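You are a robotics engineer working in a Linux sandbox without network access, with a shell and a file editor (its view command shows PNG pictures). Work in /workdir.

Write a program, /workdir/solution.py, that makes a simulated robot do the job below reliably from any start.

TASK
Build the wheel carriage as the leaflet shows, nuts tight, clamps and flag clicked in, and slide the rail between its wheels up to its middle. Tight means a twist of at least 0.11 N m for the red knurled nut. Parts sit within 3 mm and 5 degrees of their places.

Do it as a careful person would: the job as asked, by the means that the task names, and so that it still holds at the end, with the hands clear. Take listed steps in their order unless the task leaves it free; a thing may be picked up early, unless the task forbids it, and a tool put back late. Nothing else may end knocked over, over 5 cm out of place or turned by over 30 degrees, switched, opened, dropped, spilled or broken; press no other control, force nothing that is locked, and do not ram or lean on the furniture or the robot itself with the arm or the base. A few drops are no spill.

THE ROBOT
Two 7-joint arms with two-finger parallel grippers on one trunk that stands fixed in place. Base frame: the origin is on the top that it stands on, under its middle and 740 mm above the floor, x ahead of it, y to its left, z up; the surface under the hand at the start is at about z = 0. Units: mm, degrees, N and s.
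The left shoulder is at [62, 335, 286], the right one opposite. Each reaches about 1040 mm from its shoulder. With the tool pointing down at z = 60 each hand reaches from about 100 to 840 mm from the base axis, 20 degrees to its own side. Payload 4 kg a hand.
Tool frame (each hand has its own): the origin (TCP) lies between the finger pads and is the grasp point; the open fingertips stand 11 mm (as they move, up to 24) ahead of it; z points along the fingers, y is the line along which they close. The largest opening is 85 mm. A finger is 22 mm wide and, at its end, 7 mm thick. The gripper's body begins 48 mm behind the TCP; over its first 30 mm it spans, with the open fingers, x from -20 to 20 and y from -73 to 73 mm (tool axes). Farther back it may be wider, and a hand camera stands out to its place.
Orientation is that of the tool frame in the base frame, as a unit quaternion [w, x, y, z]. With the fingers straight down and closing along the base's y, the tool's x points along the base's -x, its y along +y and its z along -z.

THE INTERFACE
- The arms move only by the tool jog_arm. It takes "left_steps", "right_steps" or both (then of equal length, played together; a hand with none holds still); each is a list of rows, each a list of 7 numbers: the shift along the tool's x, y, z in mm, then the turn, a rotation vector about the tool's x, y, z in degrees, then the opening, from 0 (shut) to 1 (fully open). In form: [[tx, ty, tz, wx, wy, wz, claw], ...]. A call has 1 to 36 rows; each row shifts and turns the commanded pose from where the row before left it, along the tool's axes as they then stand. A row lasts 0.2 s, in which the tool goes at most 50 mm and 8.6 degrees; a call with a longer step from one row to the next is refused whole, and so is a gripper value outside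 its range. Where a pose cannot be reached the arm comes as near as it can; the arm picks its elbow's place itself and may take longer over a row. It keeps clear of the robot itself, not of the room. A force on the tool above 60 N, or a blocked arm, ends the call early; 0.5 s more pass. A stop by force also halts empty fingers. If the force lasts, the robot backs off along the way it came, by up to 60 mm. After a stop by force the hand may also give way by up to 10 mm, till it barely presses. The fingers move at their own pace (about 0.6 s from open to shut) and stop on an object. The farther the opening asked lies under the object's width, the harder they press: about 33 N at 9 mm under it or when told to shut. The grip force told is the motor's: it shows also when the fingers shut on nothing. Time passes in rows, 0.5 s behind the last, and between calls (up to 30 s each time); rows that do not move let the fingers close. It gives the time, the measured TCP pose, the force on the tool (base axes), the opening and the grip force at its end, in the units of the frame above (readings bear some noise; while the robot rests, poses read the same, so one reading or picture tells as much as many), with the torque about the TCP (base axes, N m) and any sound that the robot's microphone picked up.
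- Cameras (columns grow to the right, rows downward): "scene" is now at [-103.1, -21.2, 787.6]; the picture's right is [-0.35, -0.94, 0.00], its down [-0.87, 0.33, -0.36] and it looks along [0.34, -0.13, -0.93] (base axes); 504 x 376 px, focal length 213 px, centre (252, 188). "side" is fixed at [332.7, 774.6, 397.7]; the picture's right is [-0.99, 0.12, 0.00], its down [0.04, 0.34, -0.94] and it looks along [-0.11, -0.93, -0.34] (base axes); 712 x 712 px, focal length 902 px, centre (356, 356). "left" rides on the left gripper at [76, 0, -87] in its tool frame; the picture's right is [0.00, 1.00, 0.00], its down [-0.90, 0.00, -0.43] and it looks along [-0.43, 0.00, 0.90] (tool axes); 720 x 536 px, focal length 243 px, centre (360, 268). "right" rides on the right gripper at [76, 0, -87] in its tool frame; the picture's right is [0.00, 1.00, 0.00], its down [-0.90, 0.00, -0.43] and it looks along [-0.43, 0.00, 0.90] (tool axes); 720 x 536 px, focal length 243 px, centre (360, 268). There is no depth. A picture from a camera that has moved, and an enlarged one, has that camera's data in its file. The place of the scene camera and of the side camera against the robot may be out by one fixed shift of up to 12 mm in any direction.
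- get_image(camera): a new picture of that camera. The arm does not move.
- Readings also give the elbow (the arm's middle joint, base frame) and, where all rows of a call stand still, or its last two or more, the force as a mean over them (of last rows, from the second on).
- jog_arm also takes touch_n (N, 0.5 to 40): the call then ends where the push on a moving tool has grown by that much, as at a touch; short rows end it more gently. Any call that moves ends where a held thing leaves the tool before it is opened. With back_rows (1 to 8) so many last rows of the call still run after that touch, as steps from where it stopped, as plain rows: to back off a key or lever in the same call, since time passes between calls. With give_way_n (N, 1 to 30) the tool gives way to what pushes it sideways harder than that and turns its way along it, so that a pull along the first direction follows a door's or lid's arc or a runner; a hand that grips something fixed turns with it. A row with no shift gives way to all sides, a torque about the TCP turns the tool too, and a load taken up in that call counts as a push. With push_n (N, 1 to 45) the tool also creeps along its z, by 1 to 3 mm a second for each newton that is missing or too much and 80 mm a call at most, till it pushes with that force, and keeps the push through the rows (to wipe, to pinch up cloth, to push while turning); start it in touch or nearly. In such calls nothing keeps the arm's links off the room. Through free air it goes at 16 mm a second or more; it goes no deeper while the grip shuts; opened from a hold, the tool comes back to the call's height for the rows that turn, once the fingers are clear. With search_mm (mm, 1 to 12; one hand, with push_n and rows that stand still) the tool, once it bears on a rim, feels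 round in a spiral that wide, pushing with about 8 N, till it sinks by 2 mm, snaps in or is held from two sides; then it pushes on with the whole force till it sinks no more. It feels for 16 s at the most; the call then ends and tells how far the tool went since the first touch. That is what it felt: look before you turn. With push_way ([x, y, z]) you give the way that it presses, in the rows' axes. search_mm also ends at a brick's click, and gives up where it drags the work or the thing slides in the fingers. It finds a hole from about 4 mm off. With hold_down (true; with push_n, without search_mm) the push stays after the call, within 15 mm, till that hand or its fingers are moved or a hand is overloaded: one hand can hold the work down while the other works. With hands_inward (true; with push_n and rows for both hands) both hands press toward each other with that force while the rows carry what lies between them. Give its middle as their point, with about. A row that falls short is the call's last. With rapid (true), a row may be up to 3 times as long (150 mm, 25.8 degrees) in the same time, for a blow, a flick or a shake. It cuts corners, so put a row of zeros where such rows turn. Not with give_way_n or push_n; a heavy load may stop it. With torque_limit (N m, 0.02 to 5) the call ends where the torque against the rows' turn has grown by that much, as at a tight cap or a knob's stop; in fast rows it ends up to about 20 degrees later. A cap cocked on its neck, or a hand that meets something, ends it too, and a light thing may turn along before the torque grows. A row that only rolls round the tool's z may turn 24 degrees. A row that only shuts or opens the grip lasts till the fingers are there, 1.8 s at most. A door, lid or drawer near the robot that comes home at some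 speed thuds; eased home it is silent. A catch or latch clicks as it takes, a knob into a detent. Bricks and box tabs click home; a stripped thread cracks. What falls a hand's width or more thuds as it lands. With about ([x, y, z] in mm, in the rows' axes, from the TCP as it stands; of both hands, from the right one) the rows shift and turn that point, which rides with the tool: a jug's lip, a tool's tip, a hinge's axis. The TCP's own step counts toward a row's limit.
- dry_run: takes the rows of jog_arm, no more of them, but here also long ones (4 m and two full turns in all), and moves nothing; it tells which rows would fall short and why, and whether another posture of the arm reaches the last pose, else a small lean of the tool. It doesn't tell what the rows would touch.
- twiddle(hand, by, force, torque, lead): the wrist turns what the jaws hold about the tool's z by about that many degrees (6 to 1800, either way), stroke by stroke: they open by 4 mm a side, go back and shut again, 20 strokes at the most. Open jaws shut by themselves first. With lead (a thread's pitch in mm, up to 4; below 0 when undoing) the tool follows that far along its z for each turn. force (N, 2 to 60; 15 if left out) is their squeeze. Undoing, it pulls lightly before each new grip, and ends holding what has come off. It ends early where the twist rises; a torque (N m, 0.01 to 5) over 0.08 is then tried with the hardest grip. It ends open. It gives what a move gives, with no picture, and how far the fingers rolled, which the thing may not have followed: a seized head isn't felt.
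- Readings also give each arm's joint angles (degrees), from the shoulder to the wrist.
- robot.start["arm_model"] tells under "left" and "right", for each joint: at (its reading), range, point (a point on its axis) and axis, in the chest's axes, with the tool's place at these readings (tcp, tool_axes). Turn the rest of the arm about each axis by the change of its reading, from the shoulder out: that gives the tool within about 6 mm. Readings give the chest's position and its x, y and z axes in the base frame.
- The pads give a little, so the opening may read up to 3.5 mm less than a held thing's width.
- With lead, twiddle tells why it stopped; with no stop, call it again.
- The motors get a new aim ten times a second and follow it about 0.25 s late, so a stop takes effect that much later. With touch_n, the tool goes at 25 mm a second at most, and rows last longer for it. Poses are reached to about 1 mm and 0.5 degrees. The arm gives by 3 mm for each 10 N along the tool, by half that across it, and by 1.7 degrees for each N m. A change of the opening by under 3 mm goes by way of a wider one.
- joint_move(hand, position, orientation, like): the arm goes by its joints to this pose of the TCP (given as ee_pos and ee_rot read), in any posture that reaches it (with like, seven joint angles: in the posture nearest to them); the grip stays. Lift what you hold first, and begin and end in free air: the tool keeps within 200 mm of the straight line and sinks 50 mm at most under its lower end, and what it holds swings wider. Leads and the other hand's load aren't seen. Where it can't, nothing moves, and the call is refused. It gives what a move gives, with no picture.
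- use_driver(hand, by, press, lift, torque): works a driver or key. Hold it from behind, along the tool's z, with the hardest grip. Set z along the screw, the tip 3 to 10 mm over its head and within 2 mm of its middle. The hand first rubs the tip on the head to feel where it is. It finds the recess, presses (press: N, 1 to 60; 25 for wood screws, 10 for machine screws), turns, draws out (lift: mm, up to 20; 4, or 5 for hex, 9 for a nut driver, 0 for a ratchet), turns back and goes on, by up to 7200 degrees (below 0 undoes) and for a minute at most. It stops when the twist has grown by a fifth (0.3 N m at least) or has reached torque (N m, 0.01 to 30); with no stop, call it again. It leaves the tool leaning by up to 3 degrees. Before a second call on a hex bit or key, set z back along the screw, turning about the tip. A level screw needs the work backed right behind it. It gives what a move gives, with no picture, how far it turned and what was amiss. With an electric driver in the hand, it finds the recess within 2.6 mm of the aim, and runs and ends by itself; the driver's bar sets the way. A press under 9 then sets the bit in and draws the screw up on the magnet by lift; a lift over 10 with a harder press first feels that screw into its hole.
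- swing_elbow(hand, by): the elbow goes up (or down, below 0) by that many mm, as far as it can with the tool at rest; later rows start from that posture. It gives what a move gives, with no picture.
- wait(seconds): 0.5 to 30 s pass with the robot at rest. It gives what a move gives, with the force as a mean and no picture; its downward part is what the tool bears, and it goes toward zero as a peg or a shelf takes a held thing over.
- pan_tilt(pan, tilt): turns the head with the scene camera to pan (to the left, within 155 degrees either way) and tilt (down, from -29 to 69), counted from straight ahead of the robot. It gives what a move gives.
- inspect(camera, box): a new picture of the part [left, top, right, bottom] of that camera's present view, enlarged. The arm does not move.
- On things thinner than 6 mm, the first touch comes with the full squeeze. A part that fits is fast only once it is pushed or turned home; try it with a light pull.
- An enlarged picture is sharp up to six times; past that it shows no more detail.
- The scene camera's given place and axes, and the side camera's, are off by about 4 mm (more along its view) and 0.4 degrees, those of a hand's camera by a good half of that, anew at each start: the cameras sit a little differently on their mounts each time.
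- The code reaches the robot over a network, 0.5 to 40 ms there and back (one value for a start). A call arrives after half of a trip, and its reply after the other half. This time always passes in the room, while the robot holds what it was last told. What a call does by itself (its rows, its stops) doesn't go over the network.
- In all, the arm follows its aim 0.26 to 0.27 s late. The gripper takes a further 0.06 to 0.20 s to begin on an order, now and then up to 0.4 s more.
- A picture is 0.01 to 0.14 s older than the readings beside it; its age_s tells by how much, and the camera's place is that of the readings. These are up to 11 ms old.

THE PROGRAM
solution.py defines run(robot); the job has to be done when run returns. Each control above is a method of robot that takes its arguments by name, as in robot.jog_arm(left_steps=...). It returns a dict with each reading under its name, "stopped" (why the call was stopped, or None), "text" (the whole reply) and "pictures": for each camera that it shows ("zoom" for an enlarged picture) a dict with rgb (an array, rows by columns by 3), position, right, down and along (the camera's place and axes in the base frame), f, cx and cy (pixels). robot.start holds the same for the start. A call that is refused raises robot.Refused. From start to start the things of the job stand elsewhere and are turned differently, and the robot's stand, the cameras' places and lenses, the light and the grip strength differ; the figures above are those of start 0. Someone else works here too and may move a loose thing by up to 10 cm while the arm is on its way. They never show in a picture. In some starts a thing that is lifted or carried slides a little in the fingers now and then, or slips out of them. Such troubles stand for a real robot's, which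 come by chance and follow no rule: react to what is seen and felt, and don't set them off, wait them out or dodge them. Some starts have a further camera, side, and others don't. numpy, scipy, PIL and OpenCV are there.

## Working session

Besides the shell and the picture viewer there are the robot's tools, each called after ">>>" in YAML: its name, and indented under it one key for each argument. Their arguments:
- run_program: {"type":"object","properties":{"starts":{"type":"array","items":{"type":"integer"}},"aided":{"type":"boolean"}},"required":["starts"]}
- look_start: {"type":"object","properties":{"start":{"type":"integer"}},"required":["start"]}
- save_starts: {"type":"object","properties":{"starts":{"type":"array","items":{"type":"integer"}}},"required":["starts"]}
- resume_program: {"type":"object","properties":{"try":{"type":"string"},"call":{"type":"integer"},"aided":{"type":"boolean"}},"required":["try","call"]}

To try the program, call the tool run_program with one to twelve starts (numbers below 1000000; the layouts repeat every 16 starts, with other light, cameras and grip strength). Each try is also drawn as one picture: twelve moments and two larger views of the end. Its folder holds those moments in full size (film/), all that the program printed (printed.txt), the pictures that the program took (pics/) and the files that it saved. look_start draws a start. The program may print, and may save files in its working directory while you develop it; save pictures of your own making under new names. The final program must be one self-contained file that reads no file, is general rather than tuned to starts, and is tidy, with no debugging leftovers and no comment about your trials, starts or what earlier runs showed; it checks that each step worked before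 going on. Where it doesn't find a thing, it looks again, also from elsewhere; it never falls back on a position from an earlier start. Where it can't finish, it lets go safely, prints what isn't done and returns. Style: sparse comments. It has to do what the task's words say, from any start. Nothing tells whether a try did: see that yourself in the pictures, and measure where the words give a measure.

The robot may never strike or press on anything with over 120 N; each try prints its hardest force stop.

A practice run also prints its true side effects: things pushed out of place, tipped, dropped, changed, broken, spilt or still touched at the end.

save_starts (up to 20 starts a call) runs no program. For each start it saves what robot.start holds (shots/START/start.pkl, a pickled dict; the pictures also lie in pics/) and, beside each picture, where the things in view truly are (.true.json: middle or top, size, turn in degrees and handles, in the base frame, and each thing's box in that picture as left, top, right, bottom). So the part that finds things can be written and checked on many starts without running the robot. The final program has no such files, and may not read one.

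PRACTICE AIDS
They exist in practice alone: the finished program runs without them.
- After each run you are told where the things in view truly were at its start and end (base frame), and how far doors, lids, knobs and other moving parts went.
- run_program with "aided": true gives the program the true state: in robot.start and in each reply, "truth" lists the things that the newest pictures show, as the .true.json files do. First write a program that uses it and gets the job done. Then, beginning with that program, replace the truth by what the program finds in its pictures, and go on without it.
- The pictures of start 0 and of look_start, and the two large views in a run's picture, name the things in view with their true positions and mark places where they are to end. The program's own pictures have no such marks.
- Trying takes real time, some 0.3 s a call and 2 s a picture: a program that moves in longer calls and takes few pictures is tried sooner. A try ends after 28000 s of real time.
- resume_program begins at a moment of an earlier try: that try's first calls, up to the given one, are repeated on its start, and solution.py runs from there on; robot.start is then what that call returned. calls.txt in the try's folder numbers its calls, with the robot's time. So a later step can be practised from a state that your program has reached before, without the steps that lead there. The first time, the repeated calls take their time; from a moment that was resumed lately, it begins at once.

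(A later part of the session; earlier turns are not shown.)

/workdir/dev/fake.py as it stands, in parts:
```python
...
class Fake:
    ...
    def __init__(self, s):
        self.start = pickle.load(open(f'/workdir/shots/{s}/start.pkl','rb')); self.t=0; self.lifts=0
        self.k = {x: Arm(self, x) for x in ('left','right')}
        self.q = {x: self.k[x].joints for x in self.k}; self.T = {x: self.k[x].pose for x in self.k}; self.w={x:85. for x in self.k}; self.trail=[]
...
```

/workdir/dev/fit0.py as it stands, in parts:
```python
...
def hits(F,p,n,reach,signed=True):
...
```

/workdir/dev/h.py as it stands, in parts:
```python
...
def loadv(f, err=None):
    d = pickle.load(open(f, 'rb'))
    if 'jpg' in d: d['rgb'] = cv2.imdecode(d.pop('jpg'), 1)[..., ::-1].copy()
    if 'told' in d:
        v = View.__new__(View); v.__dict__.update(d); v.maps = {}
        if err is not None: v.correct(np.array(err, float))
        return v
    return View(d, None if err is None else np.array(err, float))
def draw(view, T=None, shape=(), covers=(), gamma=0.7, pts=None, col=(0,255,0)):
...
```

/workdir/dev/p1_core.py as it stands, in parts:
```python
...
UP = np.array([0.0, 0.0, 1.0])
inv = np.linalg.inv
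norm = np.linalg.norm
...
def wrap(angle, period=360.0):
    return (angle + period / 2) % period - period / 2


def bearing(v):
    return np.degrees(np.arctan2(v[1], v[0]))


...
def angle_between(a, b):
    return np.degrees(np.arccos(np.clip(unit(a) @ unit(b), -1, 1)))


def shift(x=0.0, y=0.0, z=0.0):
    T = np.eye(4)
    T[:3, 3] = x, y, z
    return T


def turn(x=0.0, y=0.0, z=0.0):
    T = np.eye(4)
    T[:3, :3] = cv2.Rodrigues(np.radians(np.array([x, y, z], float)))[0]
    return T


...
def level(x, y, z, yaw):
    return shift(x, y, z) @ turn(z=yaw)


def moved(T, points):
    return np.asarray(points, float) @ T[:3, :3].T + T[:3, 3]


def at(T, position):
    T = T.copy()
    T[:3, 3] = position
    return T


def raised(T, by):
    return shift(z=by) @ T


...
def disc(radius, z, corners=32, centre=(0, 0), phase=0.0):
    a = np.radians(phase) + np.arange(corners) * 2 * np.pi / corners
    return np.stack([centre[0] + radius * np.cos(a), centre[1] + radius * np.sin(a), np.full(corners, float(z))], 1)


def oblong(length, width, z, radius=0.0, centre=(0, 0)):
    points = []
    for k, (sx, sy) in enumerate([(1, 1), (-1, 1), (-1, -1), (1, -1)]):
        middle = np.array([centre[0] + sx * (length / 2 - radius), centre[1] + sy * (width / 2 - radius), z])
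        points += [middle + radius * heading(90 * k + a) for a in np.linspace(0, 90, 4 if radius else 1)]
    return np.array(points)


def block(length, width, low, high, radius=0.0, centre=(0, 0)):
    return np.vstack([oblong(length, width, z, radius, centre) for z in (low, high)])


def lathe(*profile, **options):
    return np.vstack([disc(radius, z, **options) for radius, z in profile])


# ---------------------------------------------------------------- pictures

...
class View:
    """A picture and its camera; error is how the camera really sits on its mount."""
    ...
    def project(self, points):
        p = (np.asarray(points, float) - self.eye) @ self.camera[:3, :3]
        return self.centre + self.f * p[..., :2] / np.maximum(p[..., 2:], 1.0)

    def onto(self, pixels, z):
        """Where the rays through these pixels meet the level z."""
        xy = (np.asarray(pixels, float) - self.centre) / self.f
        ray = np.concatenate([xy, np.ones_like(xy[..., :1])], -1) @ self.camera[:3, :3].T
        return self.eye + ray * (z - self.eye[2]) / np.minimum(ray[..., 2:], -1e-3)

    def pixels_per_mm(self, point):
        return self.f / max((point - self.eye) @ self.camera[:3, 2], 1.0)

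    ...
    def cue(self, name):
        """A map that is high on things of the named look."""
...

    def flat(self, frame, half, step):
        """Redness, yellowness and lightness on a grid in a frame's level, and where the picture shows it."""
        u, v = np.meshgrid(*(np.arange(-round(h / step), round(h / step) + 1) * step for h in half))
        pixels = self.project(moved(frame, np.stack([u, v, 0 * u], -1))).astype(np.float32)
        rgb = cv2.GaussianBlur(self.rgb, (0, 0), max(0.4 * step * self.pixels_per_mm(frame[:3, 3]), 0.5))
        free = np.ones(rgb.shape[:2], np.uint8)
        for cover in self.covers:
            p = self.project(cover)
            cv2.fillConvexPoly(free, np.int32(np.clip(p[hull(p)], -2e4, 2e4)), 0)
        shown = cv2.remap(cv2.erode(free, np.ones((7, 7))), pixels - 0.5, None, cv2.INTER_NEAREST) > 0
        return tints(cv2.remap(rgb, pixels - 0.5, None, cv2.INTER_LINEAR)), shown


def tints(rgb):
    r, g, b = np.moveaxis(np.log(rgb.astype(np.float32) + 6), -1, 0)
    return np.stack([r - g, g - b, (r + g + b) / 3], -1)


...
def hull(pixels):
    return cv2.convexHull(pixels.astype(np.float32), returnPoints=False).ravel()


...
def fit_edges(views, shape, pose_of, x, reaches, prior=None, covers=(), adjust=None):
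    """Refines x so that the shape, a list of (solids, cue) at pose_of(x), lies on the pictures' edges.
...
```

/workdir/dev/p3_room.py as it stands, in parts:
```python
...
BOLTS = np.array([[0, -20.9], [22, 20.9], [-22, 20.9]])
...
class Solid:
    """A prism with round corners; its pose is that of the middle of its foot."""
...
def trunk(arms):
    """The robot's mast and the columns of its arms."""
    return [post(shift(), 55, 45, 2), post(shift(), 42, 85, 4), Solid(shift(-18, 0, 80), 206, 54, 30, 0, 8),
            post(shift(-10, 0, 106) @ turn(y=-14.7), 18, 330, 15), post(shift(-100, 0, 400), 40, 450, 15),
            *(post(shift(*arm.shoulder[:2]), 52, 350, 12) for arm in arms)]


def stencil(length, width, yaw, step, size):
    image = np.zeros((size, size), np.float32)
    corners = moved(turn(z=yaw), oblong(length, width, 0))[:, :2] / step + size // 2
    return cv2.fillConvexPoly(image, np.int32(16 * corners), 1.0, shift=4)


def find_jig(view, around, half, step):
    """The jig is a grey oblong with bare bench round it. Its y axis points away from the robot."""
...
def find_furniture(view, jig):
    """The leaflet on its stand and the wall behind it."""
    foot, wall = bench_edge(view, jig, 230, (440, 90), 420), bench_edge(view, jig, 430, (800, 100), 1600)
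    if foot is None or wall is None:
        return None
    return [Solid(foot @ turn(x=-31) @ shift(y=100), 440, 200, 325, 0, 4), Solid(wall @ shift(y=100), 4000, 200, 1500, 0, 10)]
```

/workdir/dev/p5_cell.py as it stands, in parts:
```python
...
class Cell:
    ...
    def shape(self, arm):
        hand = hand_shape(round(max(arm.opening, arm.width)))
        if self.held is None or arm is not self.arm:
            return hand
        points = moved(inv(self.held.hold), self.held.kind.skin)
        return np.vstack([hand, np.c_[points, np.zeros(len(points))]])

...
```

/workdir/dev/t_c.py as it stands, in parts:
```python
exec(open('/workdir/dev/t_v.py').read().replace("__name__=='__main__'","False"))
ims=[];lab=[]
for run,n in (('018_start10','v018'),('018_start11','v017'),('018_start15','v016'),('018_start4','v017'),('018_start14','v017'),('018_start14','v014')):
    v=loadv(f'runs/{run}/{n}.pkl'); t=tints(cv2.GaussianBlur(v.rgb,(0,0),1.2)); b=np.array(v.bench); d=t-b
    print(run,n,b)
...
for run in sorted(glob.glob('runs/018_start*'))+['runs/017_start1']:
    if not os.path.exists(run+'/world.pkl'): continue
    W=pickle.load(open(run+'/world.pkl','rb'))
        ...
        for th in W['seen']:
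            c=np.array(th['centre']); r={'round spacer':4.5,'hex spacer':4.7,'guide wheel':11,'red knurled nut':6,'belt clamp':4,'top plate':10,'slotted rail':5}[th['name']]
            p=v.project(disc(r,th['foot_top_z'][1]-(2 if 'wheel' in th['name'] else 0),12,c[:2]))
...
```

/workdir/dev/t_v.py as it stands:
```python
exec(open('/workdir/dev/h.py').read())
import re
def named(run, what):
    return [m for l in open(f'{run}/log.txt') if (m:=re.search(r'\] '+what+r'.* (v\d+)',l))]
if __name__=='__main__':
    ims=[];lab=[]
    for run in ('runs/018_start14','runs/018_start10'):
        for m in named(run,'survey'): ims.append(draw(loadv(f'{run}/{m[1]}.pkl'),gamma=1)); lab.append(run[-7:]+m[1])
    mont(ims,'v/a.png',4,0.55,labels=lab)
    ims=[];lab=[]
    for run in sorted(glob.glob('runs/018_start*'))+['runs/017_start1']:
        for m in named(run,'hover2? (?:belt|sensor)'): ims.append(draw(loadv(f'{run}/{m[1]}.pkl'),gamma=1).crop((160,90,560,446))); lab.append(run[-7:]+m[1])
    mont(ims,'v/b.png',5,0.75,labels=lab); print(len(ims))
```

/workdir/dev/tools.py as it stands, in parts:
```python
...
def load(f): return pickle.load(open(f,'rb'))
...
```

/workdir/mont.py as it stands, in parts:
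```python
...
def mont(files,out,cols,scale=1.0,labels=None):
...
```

View /workdir/v/a.png

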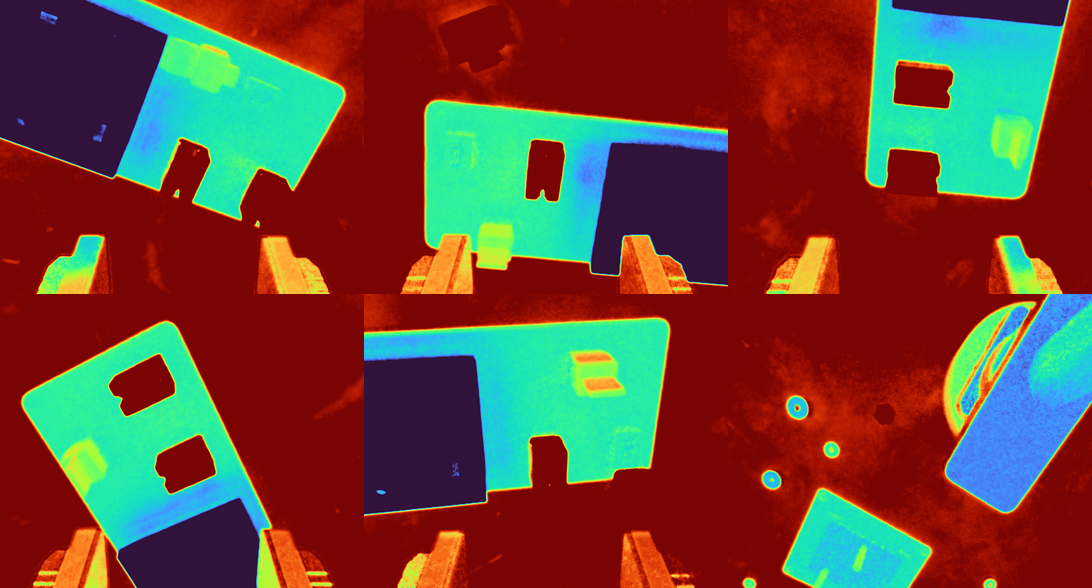

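```bash
cd /workdir
python3 - <<'EOF'
s=open('dev/p1_core.py').read()
a=s.index('    def flat(self'); b=s.index('def tints(rgb)')
s=s[:a]+'''    def hidden(self, covers=()):
        """The pixels that the fingers or these bodies take up."""
        image = np.zeros(self.rgb.shape[:2], np.uint8)
        for cover in [*self.covers, *covers]:
            if ((cover - self.eye) @ self.camera[:3, 2]).max() > 0:
                paint(image, self.project(cover))
        return cv2.dilate(image, np.ones((5, 5))) > 0

    def likeness(self, kind):
        """From 0 to 1, how much each pixel looks like a kind of part."""
        if "tint" not in self.maps:
            self.maps["tint"] = np.moveaxis(tints(cv2.GaussianBlur(self.rgb, (0, 0), 0.9)) - self.bench, 2, 0)
        if kind not in self.maps:
            self.maps[kind] = np.float32(kind.looks(*self.maps["tint"]) * ~self.hidden())
        return self.maps[kind]

    def flat(self, frame, half, step):
        """Redness, yellowness and lightness on a grid in a frame's level, and where the picture shows it."""
        u, v = np.meshgrid(*(np.arange(-round(h / step), round(h / step) + 1) * step for h in half))
        pixels = self.project(moved(frame, np.stack([u, v, 0 * u], -1))).astype(np.float32) - 0.5
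        rgb = cv2.GaussianBlur(self.rgb, (0, 0), max(0.4 * step * self.pixels_per_mm(frame[:3, 3]), 0.5))
        shown = cv2.remap(np.uint8(~self.hidden()), pixels, None, cv2.INTER_NEAREST) > 0
        return tints(cv2.remap(rgb, pixels, None, cv2.INTER_LINEAR)), shown


def paint(image, pixels):
    """Fills the convex hull of the pixels with ones."""
    return cv2.fillConvexPoly(image, np.int32(16 * np.clip(pixels[hull(pixels)] - 0.5, -2e4, 2e4)), 1, shift=4)


'''+s[b:]
open('dev/p1_core.py','w').write(s)
s=open('dev/p3_room.py').read()
s=s.replace('''    image = np.zeros((size, size), np.float32)
    corners = moved(turn(z=yaw), oblong(length, width, 0))[:, :2] / step + size // 2
    return cv2.fillConvexPoly(image, np.int32(16 * corners), 1.0, shift=4)
''','''    return paint(np.zeros((size, size), np.float32), moved(turn(z=yaw), oblong(length, width, 0))[:, :2] / step + size / 2)
''')
open('dev/p3_room.py','w').write(s)
EOF
cat > dev/p4_things.py <<'EOF'

# ---------------------------------------------------------------- the parts

def ramp(x, low, high):
    return np.clip((x - low) / (high - low), 0, 1)


class Kind:
    """A kind of part, in a frame at the middle of its underside.

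    solids: convex bodies; cue: what shows their outline; marks: outlines on its top, each with its cue.
    looks: from a pixel's tint against the bench's to its likeness. period: after what turn it is the same; 0 if round.
    grips: (direction across the closing line, width, low and high end of the face, lowest place of the fingertips).
    tumbles: the other ways in which it can lie.
    """

    def __init__(self, name, solids, cue, looks, period, grips, marks=(), tumbles=()):
        self.name, self.solids, self.cue, self.looks, self.period = name, solids, cue, looks, period
        self.grips, self.marks = grips, list(marks)
        corners = np.vstack(solids)
        self.size = np.ptp(corners, axis=0)
        self.middle = self.size[2] / 2 * UP
        self.radius = norm(corners[:, :2], axis=1).max()
        self.skin = np.unique(np.round(np.vstack([corners * [t, 1, 1] for t in (1, 0.7, 0.35, 0)]) / 2), axis=0) * 2
        self.rests = [(self.resting(shift()), period)] + [(self.resting(T), 360) for T in tumbles]

    def resting(self, T):
        T = T @ shift(*-self.middle)
        return raised(T, -moved(T, np.vstack(self.solids))[:, 2].min())


def pale(r, y, light):
    return ramp(-y, 0.08, 0.2) * (abs(r) < 0.35)


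def blue(r, y, light):
    return ramp(-r, 0.3, 0.45) * ramp(-y, 0.5, 0.6)


def bore(radius, z):
    return [([disc(radius, z)], "dark")]


SIDE, END, HEAD = turn(y=90), turn(x=90), turn(x=180)
PEG_PLACES = {"sensor flag": [(0, 18.56)], "belt clamp": [(29, -14), (-29, -14)]}
SLOTS = [oblong(7.9, 4.2, 6, centre=(0, 18.56)), *(oblong(5.1, 11.1, 6, centre=c) for c in PEG_PLACES["belt clamp"])]

SPACER = Kind("round spacer", [lathe((5.5, 0), (5.8, 0.3), (5.8, 9.7), (5.5, 10))], "grey", pale, 0,
              [(0, 11.7, 0, 10, 1.2)], bore(3.2, 10), [SIDE])
HEX = Kind("hex spacer", [lathe((6.9, 0), (6.9, 9.7), (6.5, 10), corners=6, phase=30)], "brass",
           lambda r, y, light: ramp(y - r, 0.1, 0.2) * (r < 0.3), 60, [(90, 12, 0, 10, 1.2)], tumbles=[SIDE])
WHEEL = Kind("guide wheel", [lathe((9.7, 0), (12, 2.3), (12, 7.7), (9.7, 10))], "dark",
             lambda r, y, light: np.maximum(ramp(-light, 0.6, 0.9), pale(r, y, light)) * (abs(r) < 0.35), 0,
             [(0, 24, 2, 8, 1.2)], [([disc(8, 10)], "light")], [SIDE])
NUT = Kind("red knurled nut", [lathe((8.9, 4), (8.9, 11.7), (8.6, 12)), lathe((5, 0), (5, 4))], "red",
           lambda r, y, light: ramp(r, 0.3, 0.5) * (y < -0.1), 0, [(0, 18, 4, 12, 3)], bore(3.1, 12), [SIDE])
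CLAMP = Kind("belt clamp", [block(13, 20, 6, 20, 0.6), block(4.6, 10.6, 0, 6)], "red",
             lambda r, y, light: ramp(r, 0.25, 0.4) * (y > -0.05), 180,
             [(0, 20, 6, 20, 10), (0, 20, 6, 20, 13), (90, 13, 6, 20, 10), (90, 13, 6, 20, 13)], tumbles=[SIDE, END, HEAD])
FLAG = Kind("sensor flag", [block(14, 12, 6, 17, 0.6), block(12, 2, 17, 30), block(7.4, 3.7, 0, 6)], None,
            lambda r, y, light: ramp(y, -0.36, -0.32) * ramp(-y, 0.05, 0.11) * ramp(light, -0.9, -0.5) * (abs(r) < 0.3), 180,
            [(0, 12, 6, 17, 8.5), (90, 14, 6, 17, 8.5)], tumbles=[SIDE, END])
PLATE = Kind("top plate", [block(80, 58, 0, 6, 1)], "blue", blue, 360, [(0, 58, 0, 6, -2), (180, 58, 0, 6, -2)],
             [([*(disc(3.14, 6, centre=b) for b in BOLTS), *SLOTS], "dark")])
RAIL = Kind("slotted rail", [block(200, 20, 0, 20, 1)], "blue", blue, 180, [(0, 20, 0, 20, 2)])
KINDS = [RAIL, PLATE, WHEEL, NUT, CLAMP, HEX, FLAG, SPACER]


class Thing:
    """A loose part. While it is held, hold is the tool's pose in its frame."""

    def __init__(self, kind, pose):
        self.kind, self.pose, self.hold = kind, pose, None

    @property
    def middle(self):
        return moved(self.pose, self.kind.middle)

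    @property
    def tilt(self):
        return angle_between(self.pose[:3, 2], UP)

    @property
    def solid(self):
        size = self.kind.size
        return Solid(self.pose, *size, radius=0 if self.kind.period > 60 else min(size[:2]) / 2, berth=1)


def match(view, kind, near, floors, reach):
    """Scores the ways in which a part could rest within reach of a point. Gives unlike (score, pose), the best first."""
    extent = norm(kind.size)
    per_mm = min(45 / extent + 0.5, view.pixels_per_mm(near))
    shrink = per_mm / view.pixels_per_mm(near)
    half, slack, rim = int(0.8 * extent * per_mm) + 6, int(reach * per_mm) + 1, 2 * int(1.5 * per_mm + 0.5) + 1
    corner = view.project(near) * shrink - half - slack
    window = cv2.warpAffine(cv2.GaussianBlur(view.likeness(kind), (0, 0), 0.4 / shrink),
                            np.c_[shrink * np.eye(2), (shrink - 1) / 2 - corner], (2 * (half + slack),) * 2)
    found = []
    for floor, (number, (rest, period)) in itertools.product(floors, enumerate(kind.rests)):
        height = floor + moved(rest, kind.middle)[2]
        start = view.onto(view.project(near), height)
        for yaw in np.arange(0, period or 1, min(12, 400 / extent)):
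            T = level(*start[:2], floor, yaw) @ rest
            inner = np.zeros((2 * half,) * 2, np.float32)
            for solid in kind.solids:
                paint(inner, view.project(moved(T, solid)) * shrink - corner - slack)
            ring = cv2.dilate(inner, np.ones((rim, rim))) - inner
            _, score, _, cell = cv2.minMaxLoc(cv2.matchTemplate(window, inner / inner.sum() - 0.7 * ring / ring.sum(), cv2.TM_CCORR))
            there = view.onto(view.project(start) + (np.array(cell) - slack) / shrink, height)
            found.append((score + 0.05 * (number == 0), shift(*there - start) @ T, (floor, number), yaw, period or 1))
    best = []
    for one in sorted(found, key=lambda one: -one[0]):
        if all(one[2] != other[2] or abs(wrap(one[3] - other[3], one[4])) > 25 for other in best):
            best.append(one)
    return [one[:2] for one in best if one[0] > best[0][0] - 0.12][:4]


def spot(view, covers, floors):
    """The parts that a picture shows whole. floors(kind, point) gives the levels on which one may rest."""
    hidden, found = view.hidden(covers), []
    hidden[[0, -1]] = hidden[:, [0, -1]] = True
    for kind in KINDS:
        mask = np.uint8(view.likeness(kind) > 0.5)
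        mask = cv2.morphologyEx(mask, cv2.MORPH_OPEN, np.ones((3, 3) if kind is not FLAG else (5, 5)))
        mask = cv2.morphologyEx(mask, cv2.MORPH_CLOSE, np.ones((7, 7)))
        for contour in cv2.findContours(mask, cv2.RETR_EXTERNAL, cv2.CHAIN_APPROX_NONE)[0]:
            rim = contour[:, 0]
            near = view.onto((rim.min(0) + rim.max(0) + 1) / 2, kind.middle[2])
            area = cv2.contourArea(contour) / view.pixels_per_mm(near) ** 2 / np.prod(np.sort(kind.size)[1:])
            if 0.2 < area < 3 and hidden[rim[:, 1], rim[:, 0]].mean() < 0.03 and norm(near - view.eye) < 600:
                score, pose = match(view, kind, near, floors(kind, near), 6)[0]
                if score > 0.5:
                    found.append((score, Thing(kind, pose)))
    things = []
    for _, thing in sorted(found, key=lambda one: -one[0] - 0.2 * (one[1].kind is WHEEL)):
        if all(norm((thing.middle - other.middle)[:2]) > 11 for other in things):
            things.append(thing)
    return things


def refine(views, kind, pose, doubt, axes=None, reaches=(2.5, 1.2, 0.5)):
    """Fits a part's pose to the pictures. doubt: how far it may be out along and about the given axes."""
    frame = at(shift() if axes is None else axes, moved(pose, kind.middle))
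    free, rest = np.flatnonzero(doubt), inv(frame) @ pose

    def pose_of(x):
        step = np.zeros(6)
        step[free] = x
        return frame @ shift(*step[:3]) @ turn(*step[3:]) @ rest

    facing = all(angle_between(view.eye - frame[:3, 3], pose[:3, 2]) < 65 for view in views)
    x, share = fit_edges(views, [(kind.solids, kind.cue)] + kind.marks * facing, pose_of, np.zeros(len(free)), reaches,
                         lambda x: 0.4 * x / np.array(doubt)[free])
    return share, pose_of(x)


def locate(views, kind, near, floors, reach=25):
    """The pose of a part near a point and the share of its outline that fits. With several views it may lie askew."""
    loose, fits = len(views) > 1, [(0.0, 0.0, None)]
    for view in views:
        for score, pose in match(view, kind, near, floors, reach):
            if score > 0.45:
                spins = kind.period or pose[2, 2] < 0.5
                doubt = [3, 3, 2 * loose, 5 * loose, 5 * loose, 10 * bool(spins)]
                share, pose = refine(views, kind, pose, doubt, reaches=(3 + kind.radius / 30, 2, 1, 0.5))
                fits.append((share + score, share, pose))
    return max(fits, key=lambda fit: fit[0])[1:]
EOF
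cat > dev/t_spot.py <<'EOF'
exec(open('/workdir/dev/t_v.py').read().replace("__name__=='__main__'","False"))
import time
byname={k.name:k for k in KINDS}
def world(run):
    W=pickle.load(open(run+'/world.pkl','rb'))
    class A: pass
    arms=[A(),A()]; arms[0].shoulder=np.array([60,330,286]); arms[1].shoulder=np.array([60,-330,286])
    s=int(run.split('start')[1])%16; st=pickle.load(open(f'shots/{s}/start.pkl','rb')); v=View(st['pictures']['scene'])
    F=find_furniture(v,find_jig(v, np.array([400,0]), (340,600), 4))
    W['covers']=[x.corners for x in trunk(arms)+F[:1]+[Solid(W['jig'],124,100,6),Solid(W['jig'],60,50,66)]]
    p=[t for t in W['seen'] if t['name']=='top plate'][0]; tray=level(*p['centre'][:2],0,p['yaw'])
    def floors(kind,point):
        if kind is PLATE: return [15,0]
        u,v,_=moved(inv(tray),point); return [5.5] if -45<u<117 and abs(v)<37 else [0]
    return W,floors
RUNS=[r for r in sorted(glob.glob('runs/018_start*'))+['runs/017_start1'] if os.path.exists(r+'/world.pkl')]
if __name__=='__main__':
  for run in RUNS:
    W,floors=world(run); hits=[0]*len(W['seen']); extra=[]; t0=time.time(); flags=[]
    for m in named(run,'survey'):
        v=loadv(f'{run}/{m[1]}.pkl')
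        for th in spot(v,W['covers'],floors):
            d=[norm(th.middle[:2]-t['centre'][:2])+100*(t['name']!=th.kind.name) for t in W['seen']]
            if min(d)<7:
                hits[np.argmin(d)]+=1
                if abs(th.tilt-W['seen'][np.argmin(d)]['tilt'])>30: extra.append(('tilt',m[1],th.kind.name))
            elif th.kind is FLAG: flags.append((m[1],th.middle.round().astype(int).tolist(),round(th.tilt)))
            else: extra.append((m[1],th.kind.name,th.middle.round().astype(int).tolist()))
    print(run[5:],''.join(map(str,hits)),[t['name'] for t,h in zip(W['seen'],hits) if not h],'extra',extra,'flags',flags,round(time.time()-t0,1))
EOF
python3 dev/t_spot.py
```

```text
018_start10 2321223132143221 [] extra [('tilt', 'v010', 'round spacer'), ('tilt', 'v011', 'red knurled nut'), ('tilt', 'v011', 'round spacer'), ('tilt', 'v011', 'red knurled nut'), ('tilt', 'v012', 'round spacer'), ('tilt', 'v012', 'red knurled nut'), ('tilt', 'v012', 'red knurled nut'), ('tilt', 'v012', 'red knurled nut'), ('tilt', 'v014', 'red knurled nut')] flags [] 3.1
018_start11 3331142121033312 ['slotted rail'] extra [('tilt', 'v010', 'round spacer'), ('tilt', 'v011', 'round spacer'), ('tilt', 'v011', 'round spacer'), ('tilt', 'v011', 'round spacer'), ('tilt', 'v011', 'red knurled nut'), ('tilt', 'v012', 'belt clamp'), ('tilt', 'v012', 'red knurled nut'), ('tilt', 'v012', 'round spacer'), ('tilt', 'v012', 'red knurled nut'), ('tilt', 'v012', 'red knurled nut'), ('tilt', 'v014', 'red knurled nut'), ('tilt', 'v014', 'red knurled nut'), ('tilt', 'v014', 'round spacer'), ('tilt', 'v014', 'red knurled nut')] flags [('v012', [369, -249, 20], 0)] 2.2
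018_start12 2222213411033311 ['slotted rail'] extra [('tilt', 'v011', 'red knurled nut'), ('tilt', 'v011', 'round spacer'), ('tilt', 'v012', 'red knurled nut'), ('tilt', 'v012', 'red knurled nut'), ('tilt', 'v013', 'red knurled nut'), ('tilt', 'v013', 'red knurled nut'), ('tilt', 'v013', 'red knurled nut'), ('tilt', 'v013', 'round spacer'), ('tilt', 'v013', 'round spacer'), ('tilt', 'v014', 'red knurled nut'), ('tilt', 'v014', 'round spacer'), ('v014', 'guide wheel', [135, -74, 12])] flags [('v012', [550, -284, 20], 0)] 2.2
018_start14 3233232211134322 [] extra [('v009', 'guide wheel', [147, 91, 12]), ('tilt', 'v010', 'round spacer'), ('tilt', 'v010', 'round spacer'), ('tilt', 'v011', 'round spacer'), ('tilt', 'v011', 'round spacer'), ('tilt', 'v011', 'red knurled nut'), ('tilt', 'v011', 'red knurled nut'), ('tilt', 'v011', 'red knurled nut'), ('tilt', 'v012', 'round spacer'), ('tilt', 'v012', 'round spacer'), ('tilt', 'v012', 'red knurled nut'), ('tilt', 'v014', 'red knurled nut'), ('tilt', 'v014', 'round spacer'), ('tilt', 'v014', 'round spacer'), ('tilt', 'v014', 'red knurled nut'), ('tilt', 'v014', 'round spacer'), ('tilt', 'v014', 'round spacer')] flags [('v012', [265, -289, 20], 0), ('v013', [265, -289, 20], 0)] 3.2
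018_start15 2223212222112242 [] extra [('tilt', 'v009', 'round spacer'), ('tilt', 'v009', 'round spacer'), ('tilt', 'v009', 'round spacer'), ('tilt', 'v010', 'round spacer'), ('tilt', 'v010', 'round spacer'), ('v010', 'guide wheel', [587, 277, 12]), ('tilt', 'v011', 'red knurled nut'), ('tilt', 'v014', 'red knurled nut'), ('tilt', 'v014', 'red knurled nut'), ('tilt', 'v014', 'red knurled nut')] flags [('v012', [193, 1, 20], 0), ('v013', [191, 0, 20], 0)] 3.6
018_start4 1224312322121222 [] extra [('tilt', 'v010', 'round spacer'), ('tilt', 'v010', 'round spacer'), ('tilt', 'v011', 'round spacer'), ('tilt', 'v011', 'round spacer'), ('tilt', 'v012', 'red knurled nut'), ('tilt', 'v013', 'red knurled nut'), ('tilt', 'v013', 'red knurled nut'), ('tilt', 'v013', 'red knurled nut'), ('tilt', 'v014', 'round spacer'), ('tilt', 'v014', 'round spacer')] flags [('v012', [671, -362, 20], 0)] 3.7
018_start5 4333313221123411 [] extra [('tilt', 'v010', 'round spacer'), ('tilt', 'v011', 'round spacer'), ('tilt', 'v011', 'red knurled nut'), ('tilt', 'v011', 'red knurled nut'), ('tilt', 'v012', 'round spacer'), ('tilt', 'v012', 'round spacer'), ('tilt', 'v012', 'round spacer'), ('tilt', 'v012', 'red knurled nut'), ('tilt', 'v012', 'red knurled nut'), ('tilt', 'v013', 'red knurled nut'), ('tilt', 'v014', 'round spacer'), ('tilt', 'v014', 'red knurled nut'), ('tilt', 'v014', 'round spacer')] flags [('v012', [344, -263, 20], 0), ('v012', [382, -163, 20], 0)] 3.4
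017_start1 2233122212131312 [] extra [('tilt', 'v009', 'round spacer'), ('tilt', 'v009', 'round spacer'), ('tilt', 'v010', 'round spacer'), ('tilt', 'v010', 'round spacer'), ('v010', 'slotted rail', [462, 110, 10]), ('tilt', 'v011', 'round spacer'), ('tilt', 'v011', 'round spacer'), ('tilt', 'v011', 'red knurled nut'), ('v012', 'guide wheel', [436, -184, 12]), ('tilt', 'v012', 'red knurled nut'), ('tilt', 'v012', 'red knurled nut'), ('tilt', 'v014', 'red knurled nut'), ('tilt', 'v014', 'red knurled nut')] flags [] 4.3
```

```bash
cd /workdir; python3 - <<'EOF'
s=open('dev/p4_things.py').read()
s=s.replace("np.maximum(ramp(-light, 0.6, 0.9), pale(r, y, light)) * (abs(r) < 0.35)","np.maximum(ramp(-light, 0.5, 0.8), 0.45 * pale(r, y, light)) * (abs(r) < 0.35)")
s=s.replace('''(2 * (half + slack),) * 2)
''','''(2 * (half + slack),) * 2)
    if kind.period <= 60:
        window = cv2.morphologyEx(window, cv2.MORPH_CLOSE, cv2.getStructuringElement(cv2.MORPH_ELLIPSE, (int(4 * per_mm) * 2 + 1,) * 2))
''')
s=s.replace("score + 0.05 * (number == 0)","score + 0.08 * (number == 0)")
s=s.replace("key=lambda one: -one[0] - 0.2 * (one[1].kind is WHEEL)","key=lambda one: -one[0] - 0.3 * (one[1].kind is WHEEL)")
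open('dev/p4_things.py','w').write(s)
s=open('dev/t_spot.py').read()
s=s.replace("extra.append(('tilt',m[1],th.kind.name))","extra.append('tilt'+th.kind.name[:3])")
open('dev/t_spot.py','w').write(s)
EOF
python3 dev/t_spot.py
cat > dev/t_f.py <<'EOF'
exec(open('/workdir/dev/t_spot.py').read().replace("if __name__=='__main__'","if False"))
ims=[]
for run,n,p in (('018_start10','v012',(548,-252,10)),('017_start1','v012',(436,-184,5)),('018_start5','v012',(382,-163,20))):
    v=loadv(f'runs/{run}/{n}.pkl'); c=v.project(np.array(p,float)).astype(int); box=(c[0]-60,c[1]-60,c[0]+60,c[1]+60)
    ims+=[Image.fromarray(v.rgb).crop(box),Image.fromarray(np.uint8(255*v.likeness(FLAG))).crop(box)]
mont(ims,'v/a.png',6,2)
EOF
python3 dev/t_f.py
```

```text
018_start10 2321223132143221 [] extra ['tiltrou', 'tiltrou', 'tiltred', 'tiltred', 'tiltred', 'tiltred', 'tiltred', 'tiltred'] flags [('v012', [461, -187, 15], 0), ('v012', [528, -193, 15], 0)] 3.4
018_start11 3331041121033312 ['guide wheel', 'slotted rail'] extra ['tiltrou', ('v010', 'round spacer', [349, 182, 5]), ('v010', 'round spacer', [323, 238, 5]), 'tiltred', 'tiltbel', 'tiltrou', 'tiltred', 'tiltred', 'tiltred', 'tiltred', ('v014', 'round spacer', [-105, 71, 5])] flags [('v012', [369, -249, 20], 0)] 2.3
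018_start12 2222213411033311 ['slotted rail'] extra ['tiltred', 'tiltrou', 'tiltred', 'tiltred', 'tiltrou', 'tiltrou', ('v014', 'guide wheel', [135, -75, 12]), 'tiltrou'] flags [('v012', [550, -284, 20], 0)] 2.5
018_start14 3233231311134322 [] extra ['tiltrou', ('v010', 'round spacer', [284, 162, 5]), 'tiltrou', 'tiltrou', 'tiltred', 'tiltred', 'tiltred', 'tiltrou', 'tiltred', 'tiltred', 'tiltrou', 'tiltrou'] flags [('v010', [343, 82, 15], 0), ('v012', [265, -289, 20], 0), ('v012', [330, -212, 15], 0), ('v013', [265, -289, 20], 0)] 3.4
018_start15 2223021222112242 ['guide wheel'] extra ['tiltrou', 'tiltrou', 'tiltrou', 'tiltrou', ('v010', 'round spacer', [457, 195, 5]), ('v010', 'round spacer', [542, 265, 5]), 'tiltred', 'tiltred'] flags [('v011', [468, 177, 15], 0), ('v012', [193, 1, 20], 0), ('v013', [191, 0, 20], 0)] 3.9
018_start4 1224312322121222 [] extra ['tiltrou', 'tiltrou', ('v011', 'round spacer', [405, -129, 5]), 'tiltred', 'tiltrou'] flags [('v011', [556, -293, 15], 0), ('v012', [671, -362, 20], 0)] 3.3
018_start5 4233312221123411 [] extra [('v009', 'round spacer', [186, 177, 5]), 'tiltrou', ('v010', 'round spacer', [288, 180, 5]), 'tiltred', 'tiltred', 'tiltrou', 'tiltred', 'tiltred', 'tiltred', 'tiltred'] flags [('v012', [344, -263, 20], 0), ('v012', [382, -163, 20], 0)] 3.2
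017_start1 2133122212131312 [] extra [('v009', 'round spacer', [272, 220, 5]), 'tiltrou', 'tiltrou', ('v010', 'slotted rail', [462, 110, 10]), 'tiltrou', 'tiltred', 'tiltred', 'tiltred', 'tiltred', 'tiltred'] flags [('v012', [435, -184, 15], 0)] 4.1
```

View /workdir/v/a.png

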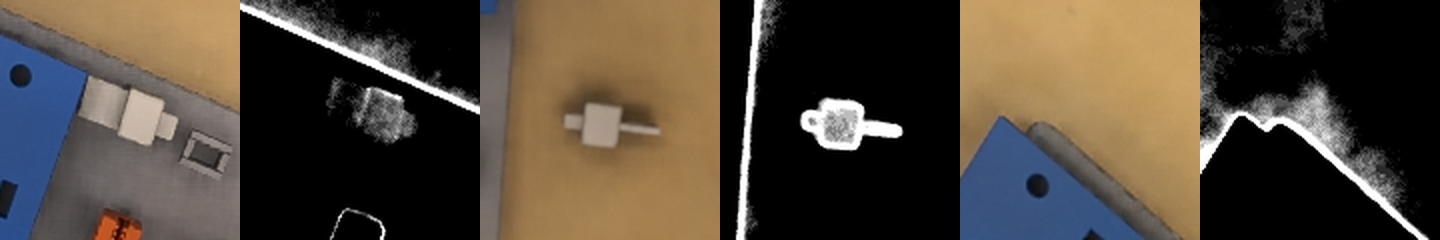

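```bash
cd /workdir; python3 - <<'EOF'
s=open('dev/p4_things.py').read()
s=s.replace("np.maximum(ramp(-light, 0.5, 0.8), 0.45 * pale(r, y, light)) * (abs(r) < 0.35)","np.maximum(ramp(-light, 0.5, 0.8) * (abs(r) < 0.35), pale(r, y, light))")
s=s.replace('''None,
            lambda r, y, light: ramp(y, -0.36, -0.32) * ramp(-y, 0.05, 0.11) * ramp(light, -0.9, -0.5) * (abs(r) < 0.3), 180,
''','''None, ivory, 180,
''')
s=s.replace('''def blue(r''','''def ivory(r, y, light):
    """Lighter or warmer than the grey tray."""
    return ramp(y + 0.25 * np.maximum(light + 0.15, 0), -0.35, -0.3) * ramp(-y, 0.09, 0.15) * ramp(light, -0.9, -0.5) * (abs(r) < 0.3)


def blue(r''')
s=s.replace('''                score, pose = match(view, kind, near, floors(kind, near), 6)[0]
                if score > 0.5:
                    found.append((score, Thing(kind, pose)))
''','''                ways = match(view, kind, near, floors(kind, near), 6)
                score, pose = max(ways, key=lambda way: way[0] + (kind.period <= 60 and way[1][2, 2] > 0.9))
                if score > 0.55:
                    found.append((score + 0.3 * (kind is WHEEL and score > 0.75) - 0.1 * (kind is FLAG), Thing(kind, pose)))
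''')
s=s.replace("key=lambda one: -one[0] - 0.3 * (one[1].kind is WHEEL)","key=lambda one: -one[0]")
s=s.replace("def spot(view, covers, floors):","def spot(view, kinds, covers, floors):").replace("    for kind in KINDS:\n        mask","    for kind in kinds:\n        mask")
open('dev/p4_things.py','w').write(s)
s=open('dev/t_spot.py').read()
s=s.replace("spot(v,W","spot(v,KINDS,W")
open('dev/t_spot.py','w').write(s)
EOF
python3 dev/t_spot.py
cat > dev/t_loc.py <<'EOF'
exec(open('/workdir/dev/t_spot.py').read().replace("if __name__=='__main__'","if False"))
ims=[];lab=[];res={}
for run in RUNS:
    W,floors=world(run); L=named(run,'hover')
    for i,m in enumerate(L):
        line=m.string
        if 'hover2' in line: continue
        name=re.search(r'hover (.*) v\d',line)[1]; c=np.array(eval(re.search(r'v\d+ (\[.*\])',line)[1])); kind=byname[name]
        views=[loadv(f'{run}/{m[1]}.pkl')]
        if i+1<len(L) and 'hover2' in L[i+1].string: views.append(loadv(f'{run}/{L[i+1][1]}.pkl'))
        t0=time.time(); share,pose=locate(views,kind,c+[5,-6,0],floors(kind,c)); t=min(W['seen'],key=lambda t:norm(t['centre']-c))
        if pose is None: print(run,name,'NONE'); continue
        th=Thing(kind,pose); dy=wrap(bearing(pose[:2,0])-t['yaw'],kind.period) if kind.period and t['tilt']<20 else 0
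        res.setdefault(name,[]).append(f"{share:.2f}/{norm((th.middle-c)[:2]):.1f}/{th.middle[2]-c[2]:.0f}/y{dy:.0f}/t{th.tilt-t['tilt']:.0f}")
        if len(views)>1 or run.endswith('t11') or share<.5:
            v=views[0]; p=v.project(th.middle).astype(int); h=int(min(norm(kind.size)*v.pixels_per_mm(th.middle)*.7,260))
            ims.append(draw(v,pose,[(kind.solids,0)]+kind.marks,gamma=.8).crop((p[0]-h,p[1]-h,p[0]+h,p[1]+h)).resize((200,200))); lab.append(run[-3:]+f' {share:.2f}')
for k,x in res.items(): print(k,' '.join(x))
mont(ims,'v/a.png',7,1,labels=lab)
EOF
python3 dev/t_loc.py
```

```text
018_start10 2321223132142221 [] extra ['tiltrou', 'tiltred', 'tiltred', 'tiltred', 'tiltred', 'tiltred'] flags [('v012', [552, -252, 12], 90)] 3.5
018_start11 3331142121033312 ['slotted rail'] extra ['tiltrou', 'tiltred', 'tiltbel', 'tiltred', 'tiltred', 'tiltred', 'tiltred'] flags [('v012', [369, -249, 20], 0)] 3.2
018_start12 2222313411033311 ['slotted rail'] extra ['tiltred', 'tiltrou', 'tiltred'] flags [('v012', [550, -284, 20], 0)] 2.6
018_start14 3233232311134322 [] extra ['tiltrou', 'tiltrou', 'tiltred', 'tiltred', 'tiltred', 'tiltred', 'tiltred', 'tiltrou'] flags [('v012', [265, -289, 20], 0), ('v013', [265, -289, 20], 0)] 4.2
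018_start15 2223222222112242 [] extra ['tiltred', 'tiltred'] flags [('v011', [183, -3, 20], 0), ('v012', [192, 2, 20], 0), ('v013', [191, 0, 20], 0), ('v013', [167, -8, 20], 0)] 5.2
018_start4 1224312322121222 [] extra [] flags [('v012', [671, -362, 20], 0)] 4.0
018_start5 4333313221122411 [] extra ['tiltrou', 'tiltred', 'tiltred', 'tiltred', 'tiltred'] flags [('v012', [344, -264, 20], 0), ('v012', [349, -286, 20], 0)] 3.7
017_start1 2233122212131312 [] extra ['tiltrou', ('v010', 'slotted rail', [462, 110, 10]), 'tiltrou', 'tiltred', 'tiltred', 'tiltred', 'tiltred', 'tiltred'] flags [('v012', [435, -183, 15], 0)] 4.4
red knurled nut 0.51/1.3/3/y0/t90 0.61/0.6/0/y0/t0 0.52/1.5/3/y0/t90 0.53/1.8/3/y0/t90 0.56/1.5/3/y0/t90 0.70/0.3/0/y0/t0 0.54/2.0/3/y0/t90 0.54/2.0/3/y0/t90
belt clamp 0.91/0.3/-0/y0/t0 0.91/37.0/-0/y-1/t180 0.73/2.9/-2/y0/t-88 0.89/3.2/-0/y-1/t180 0.62/1.0/0/y0/t2 0.94/3.0/-0/y-1/t180 0.77/0.2/5/y0/t179 0.89/4.3/-1/y-0/t180 0.91/3.5/-0/y0/t180 0.85/0.9/-0/y-0/t0 0.91/0.9/-1/y-1/t0 0.94/34.6/-0/y-1/t0 0.95/3.7/-0/y-1/t180 0.95/3.2/-0/y-1/t180 0.82/1.2/0/y-1/t-2 0.80/0.7/-0/y-0/t0
round spacer 0.59/0.8/0/y0/t0 0.77/1.1/0/y0/t0 0.75/0.8/0/y0/t0 0.84/1.2/0/y0/t0 0.88/0.8/0/y0/t0 0.88/0.6/0/y0/t0 0.84/1.1/0/y0/t0 0.80/1.0/0/y0/t0
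top plate 0.67/0.9/0/y0/t0 0.51/1.1/0/y0/t0 0.67/0.5/0/y0/t0 0.44/1.3/0/y-180/t0 0.62/1.3/0/y0/t0 0.62/0.5/0/y-1/t0 0.66/0.5/0/y-0/t0 0.64/0.7/-0/y-0/t0
guide wheel 0.94/0.6/0/y0/t0 0.83/0.5/0/y0/t0 0.97/0.4/0/y0/t0 0.96/0.8/0/y0/t0 0.94/0.5/0/y0/t0 0.79/0.3/-0/y0/t0 0.97/1.0/0/y0/t0 0.96/1.5/0/y0/t0
slotted rail 0.45/1.1/-0/y-0/t0 0.52/0.1/-0/y-0/t0 0.45/2.0/-0/y-0/t0 0.48/0.3/-0/y-0/t0 0.37/0.6/0/y0/t0 0.49/0.5/-0/y0/t0 0.49/2.2/0/y-0/t0 0.14/0.8/0/y-0/t0
hex spacer 0.98/0.2/0/y0/t0 0.93/0.9/0/y-2/t0 0.91/1.8/0/y1/t0 1.00/0.8/0/y0/t0 0.91/0.8/0/y4/t0 0.90/0.5/0/y1/t0 1.00/1.2/0/y-1/t0 1.00/0.9/0/y1/t0
```

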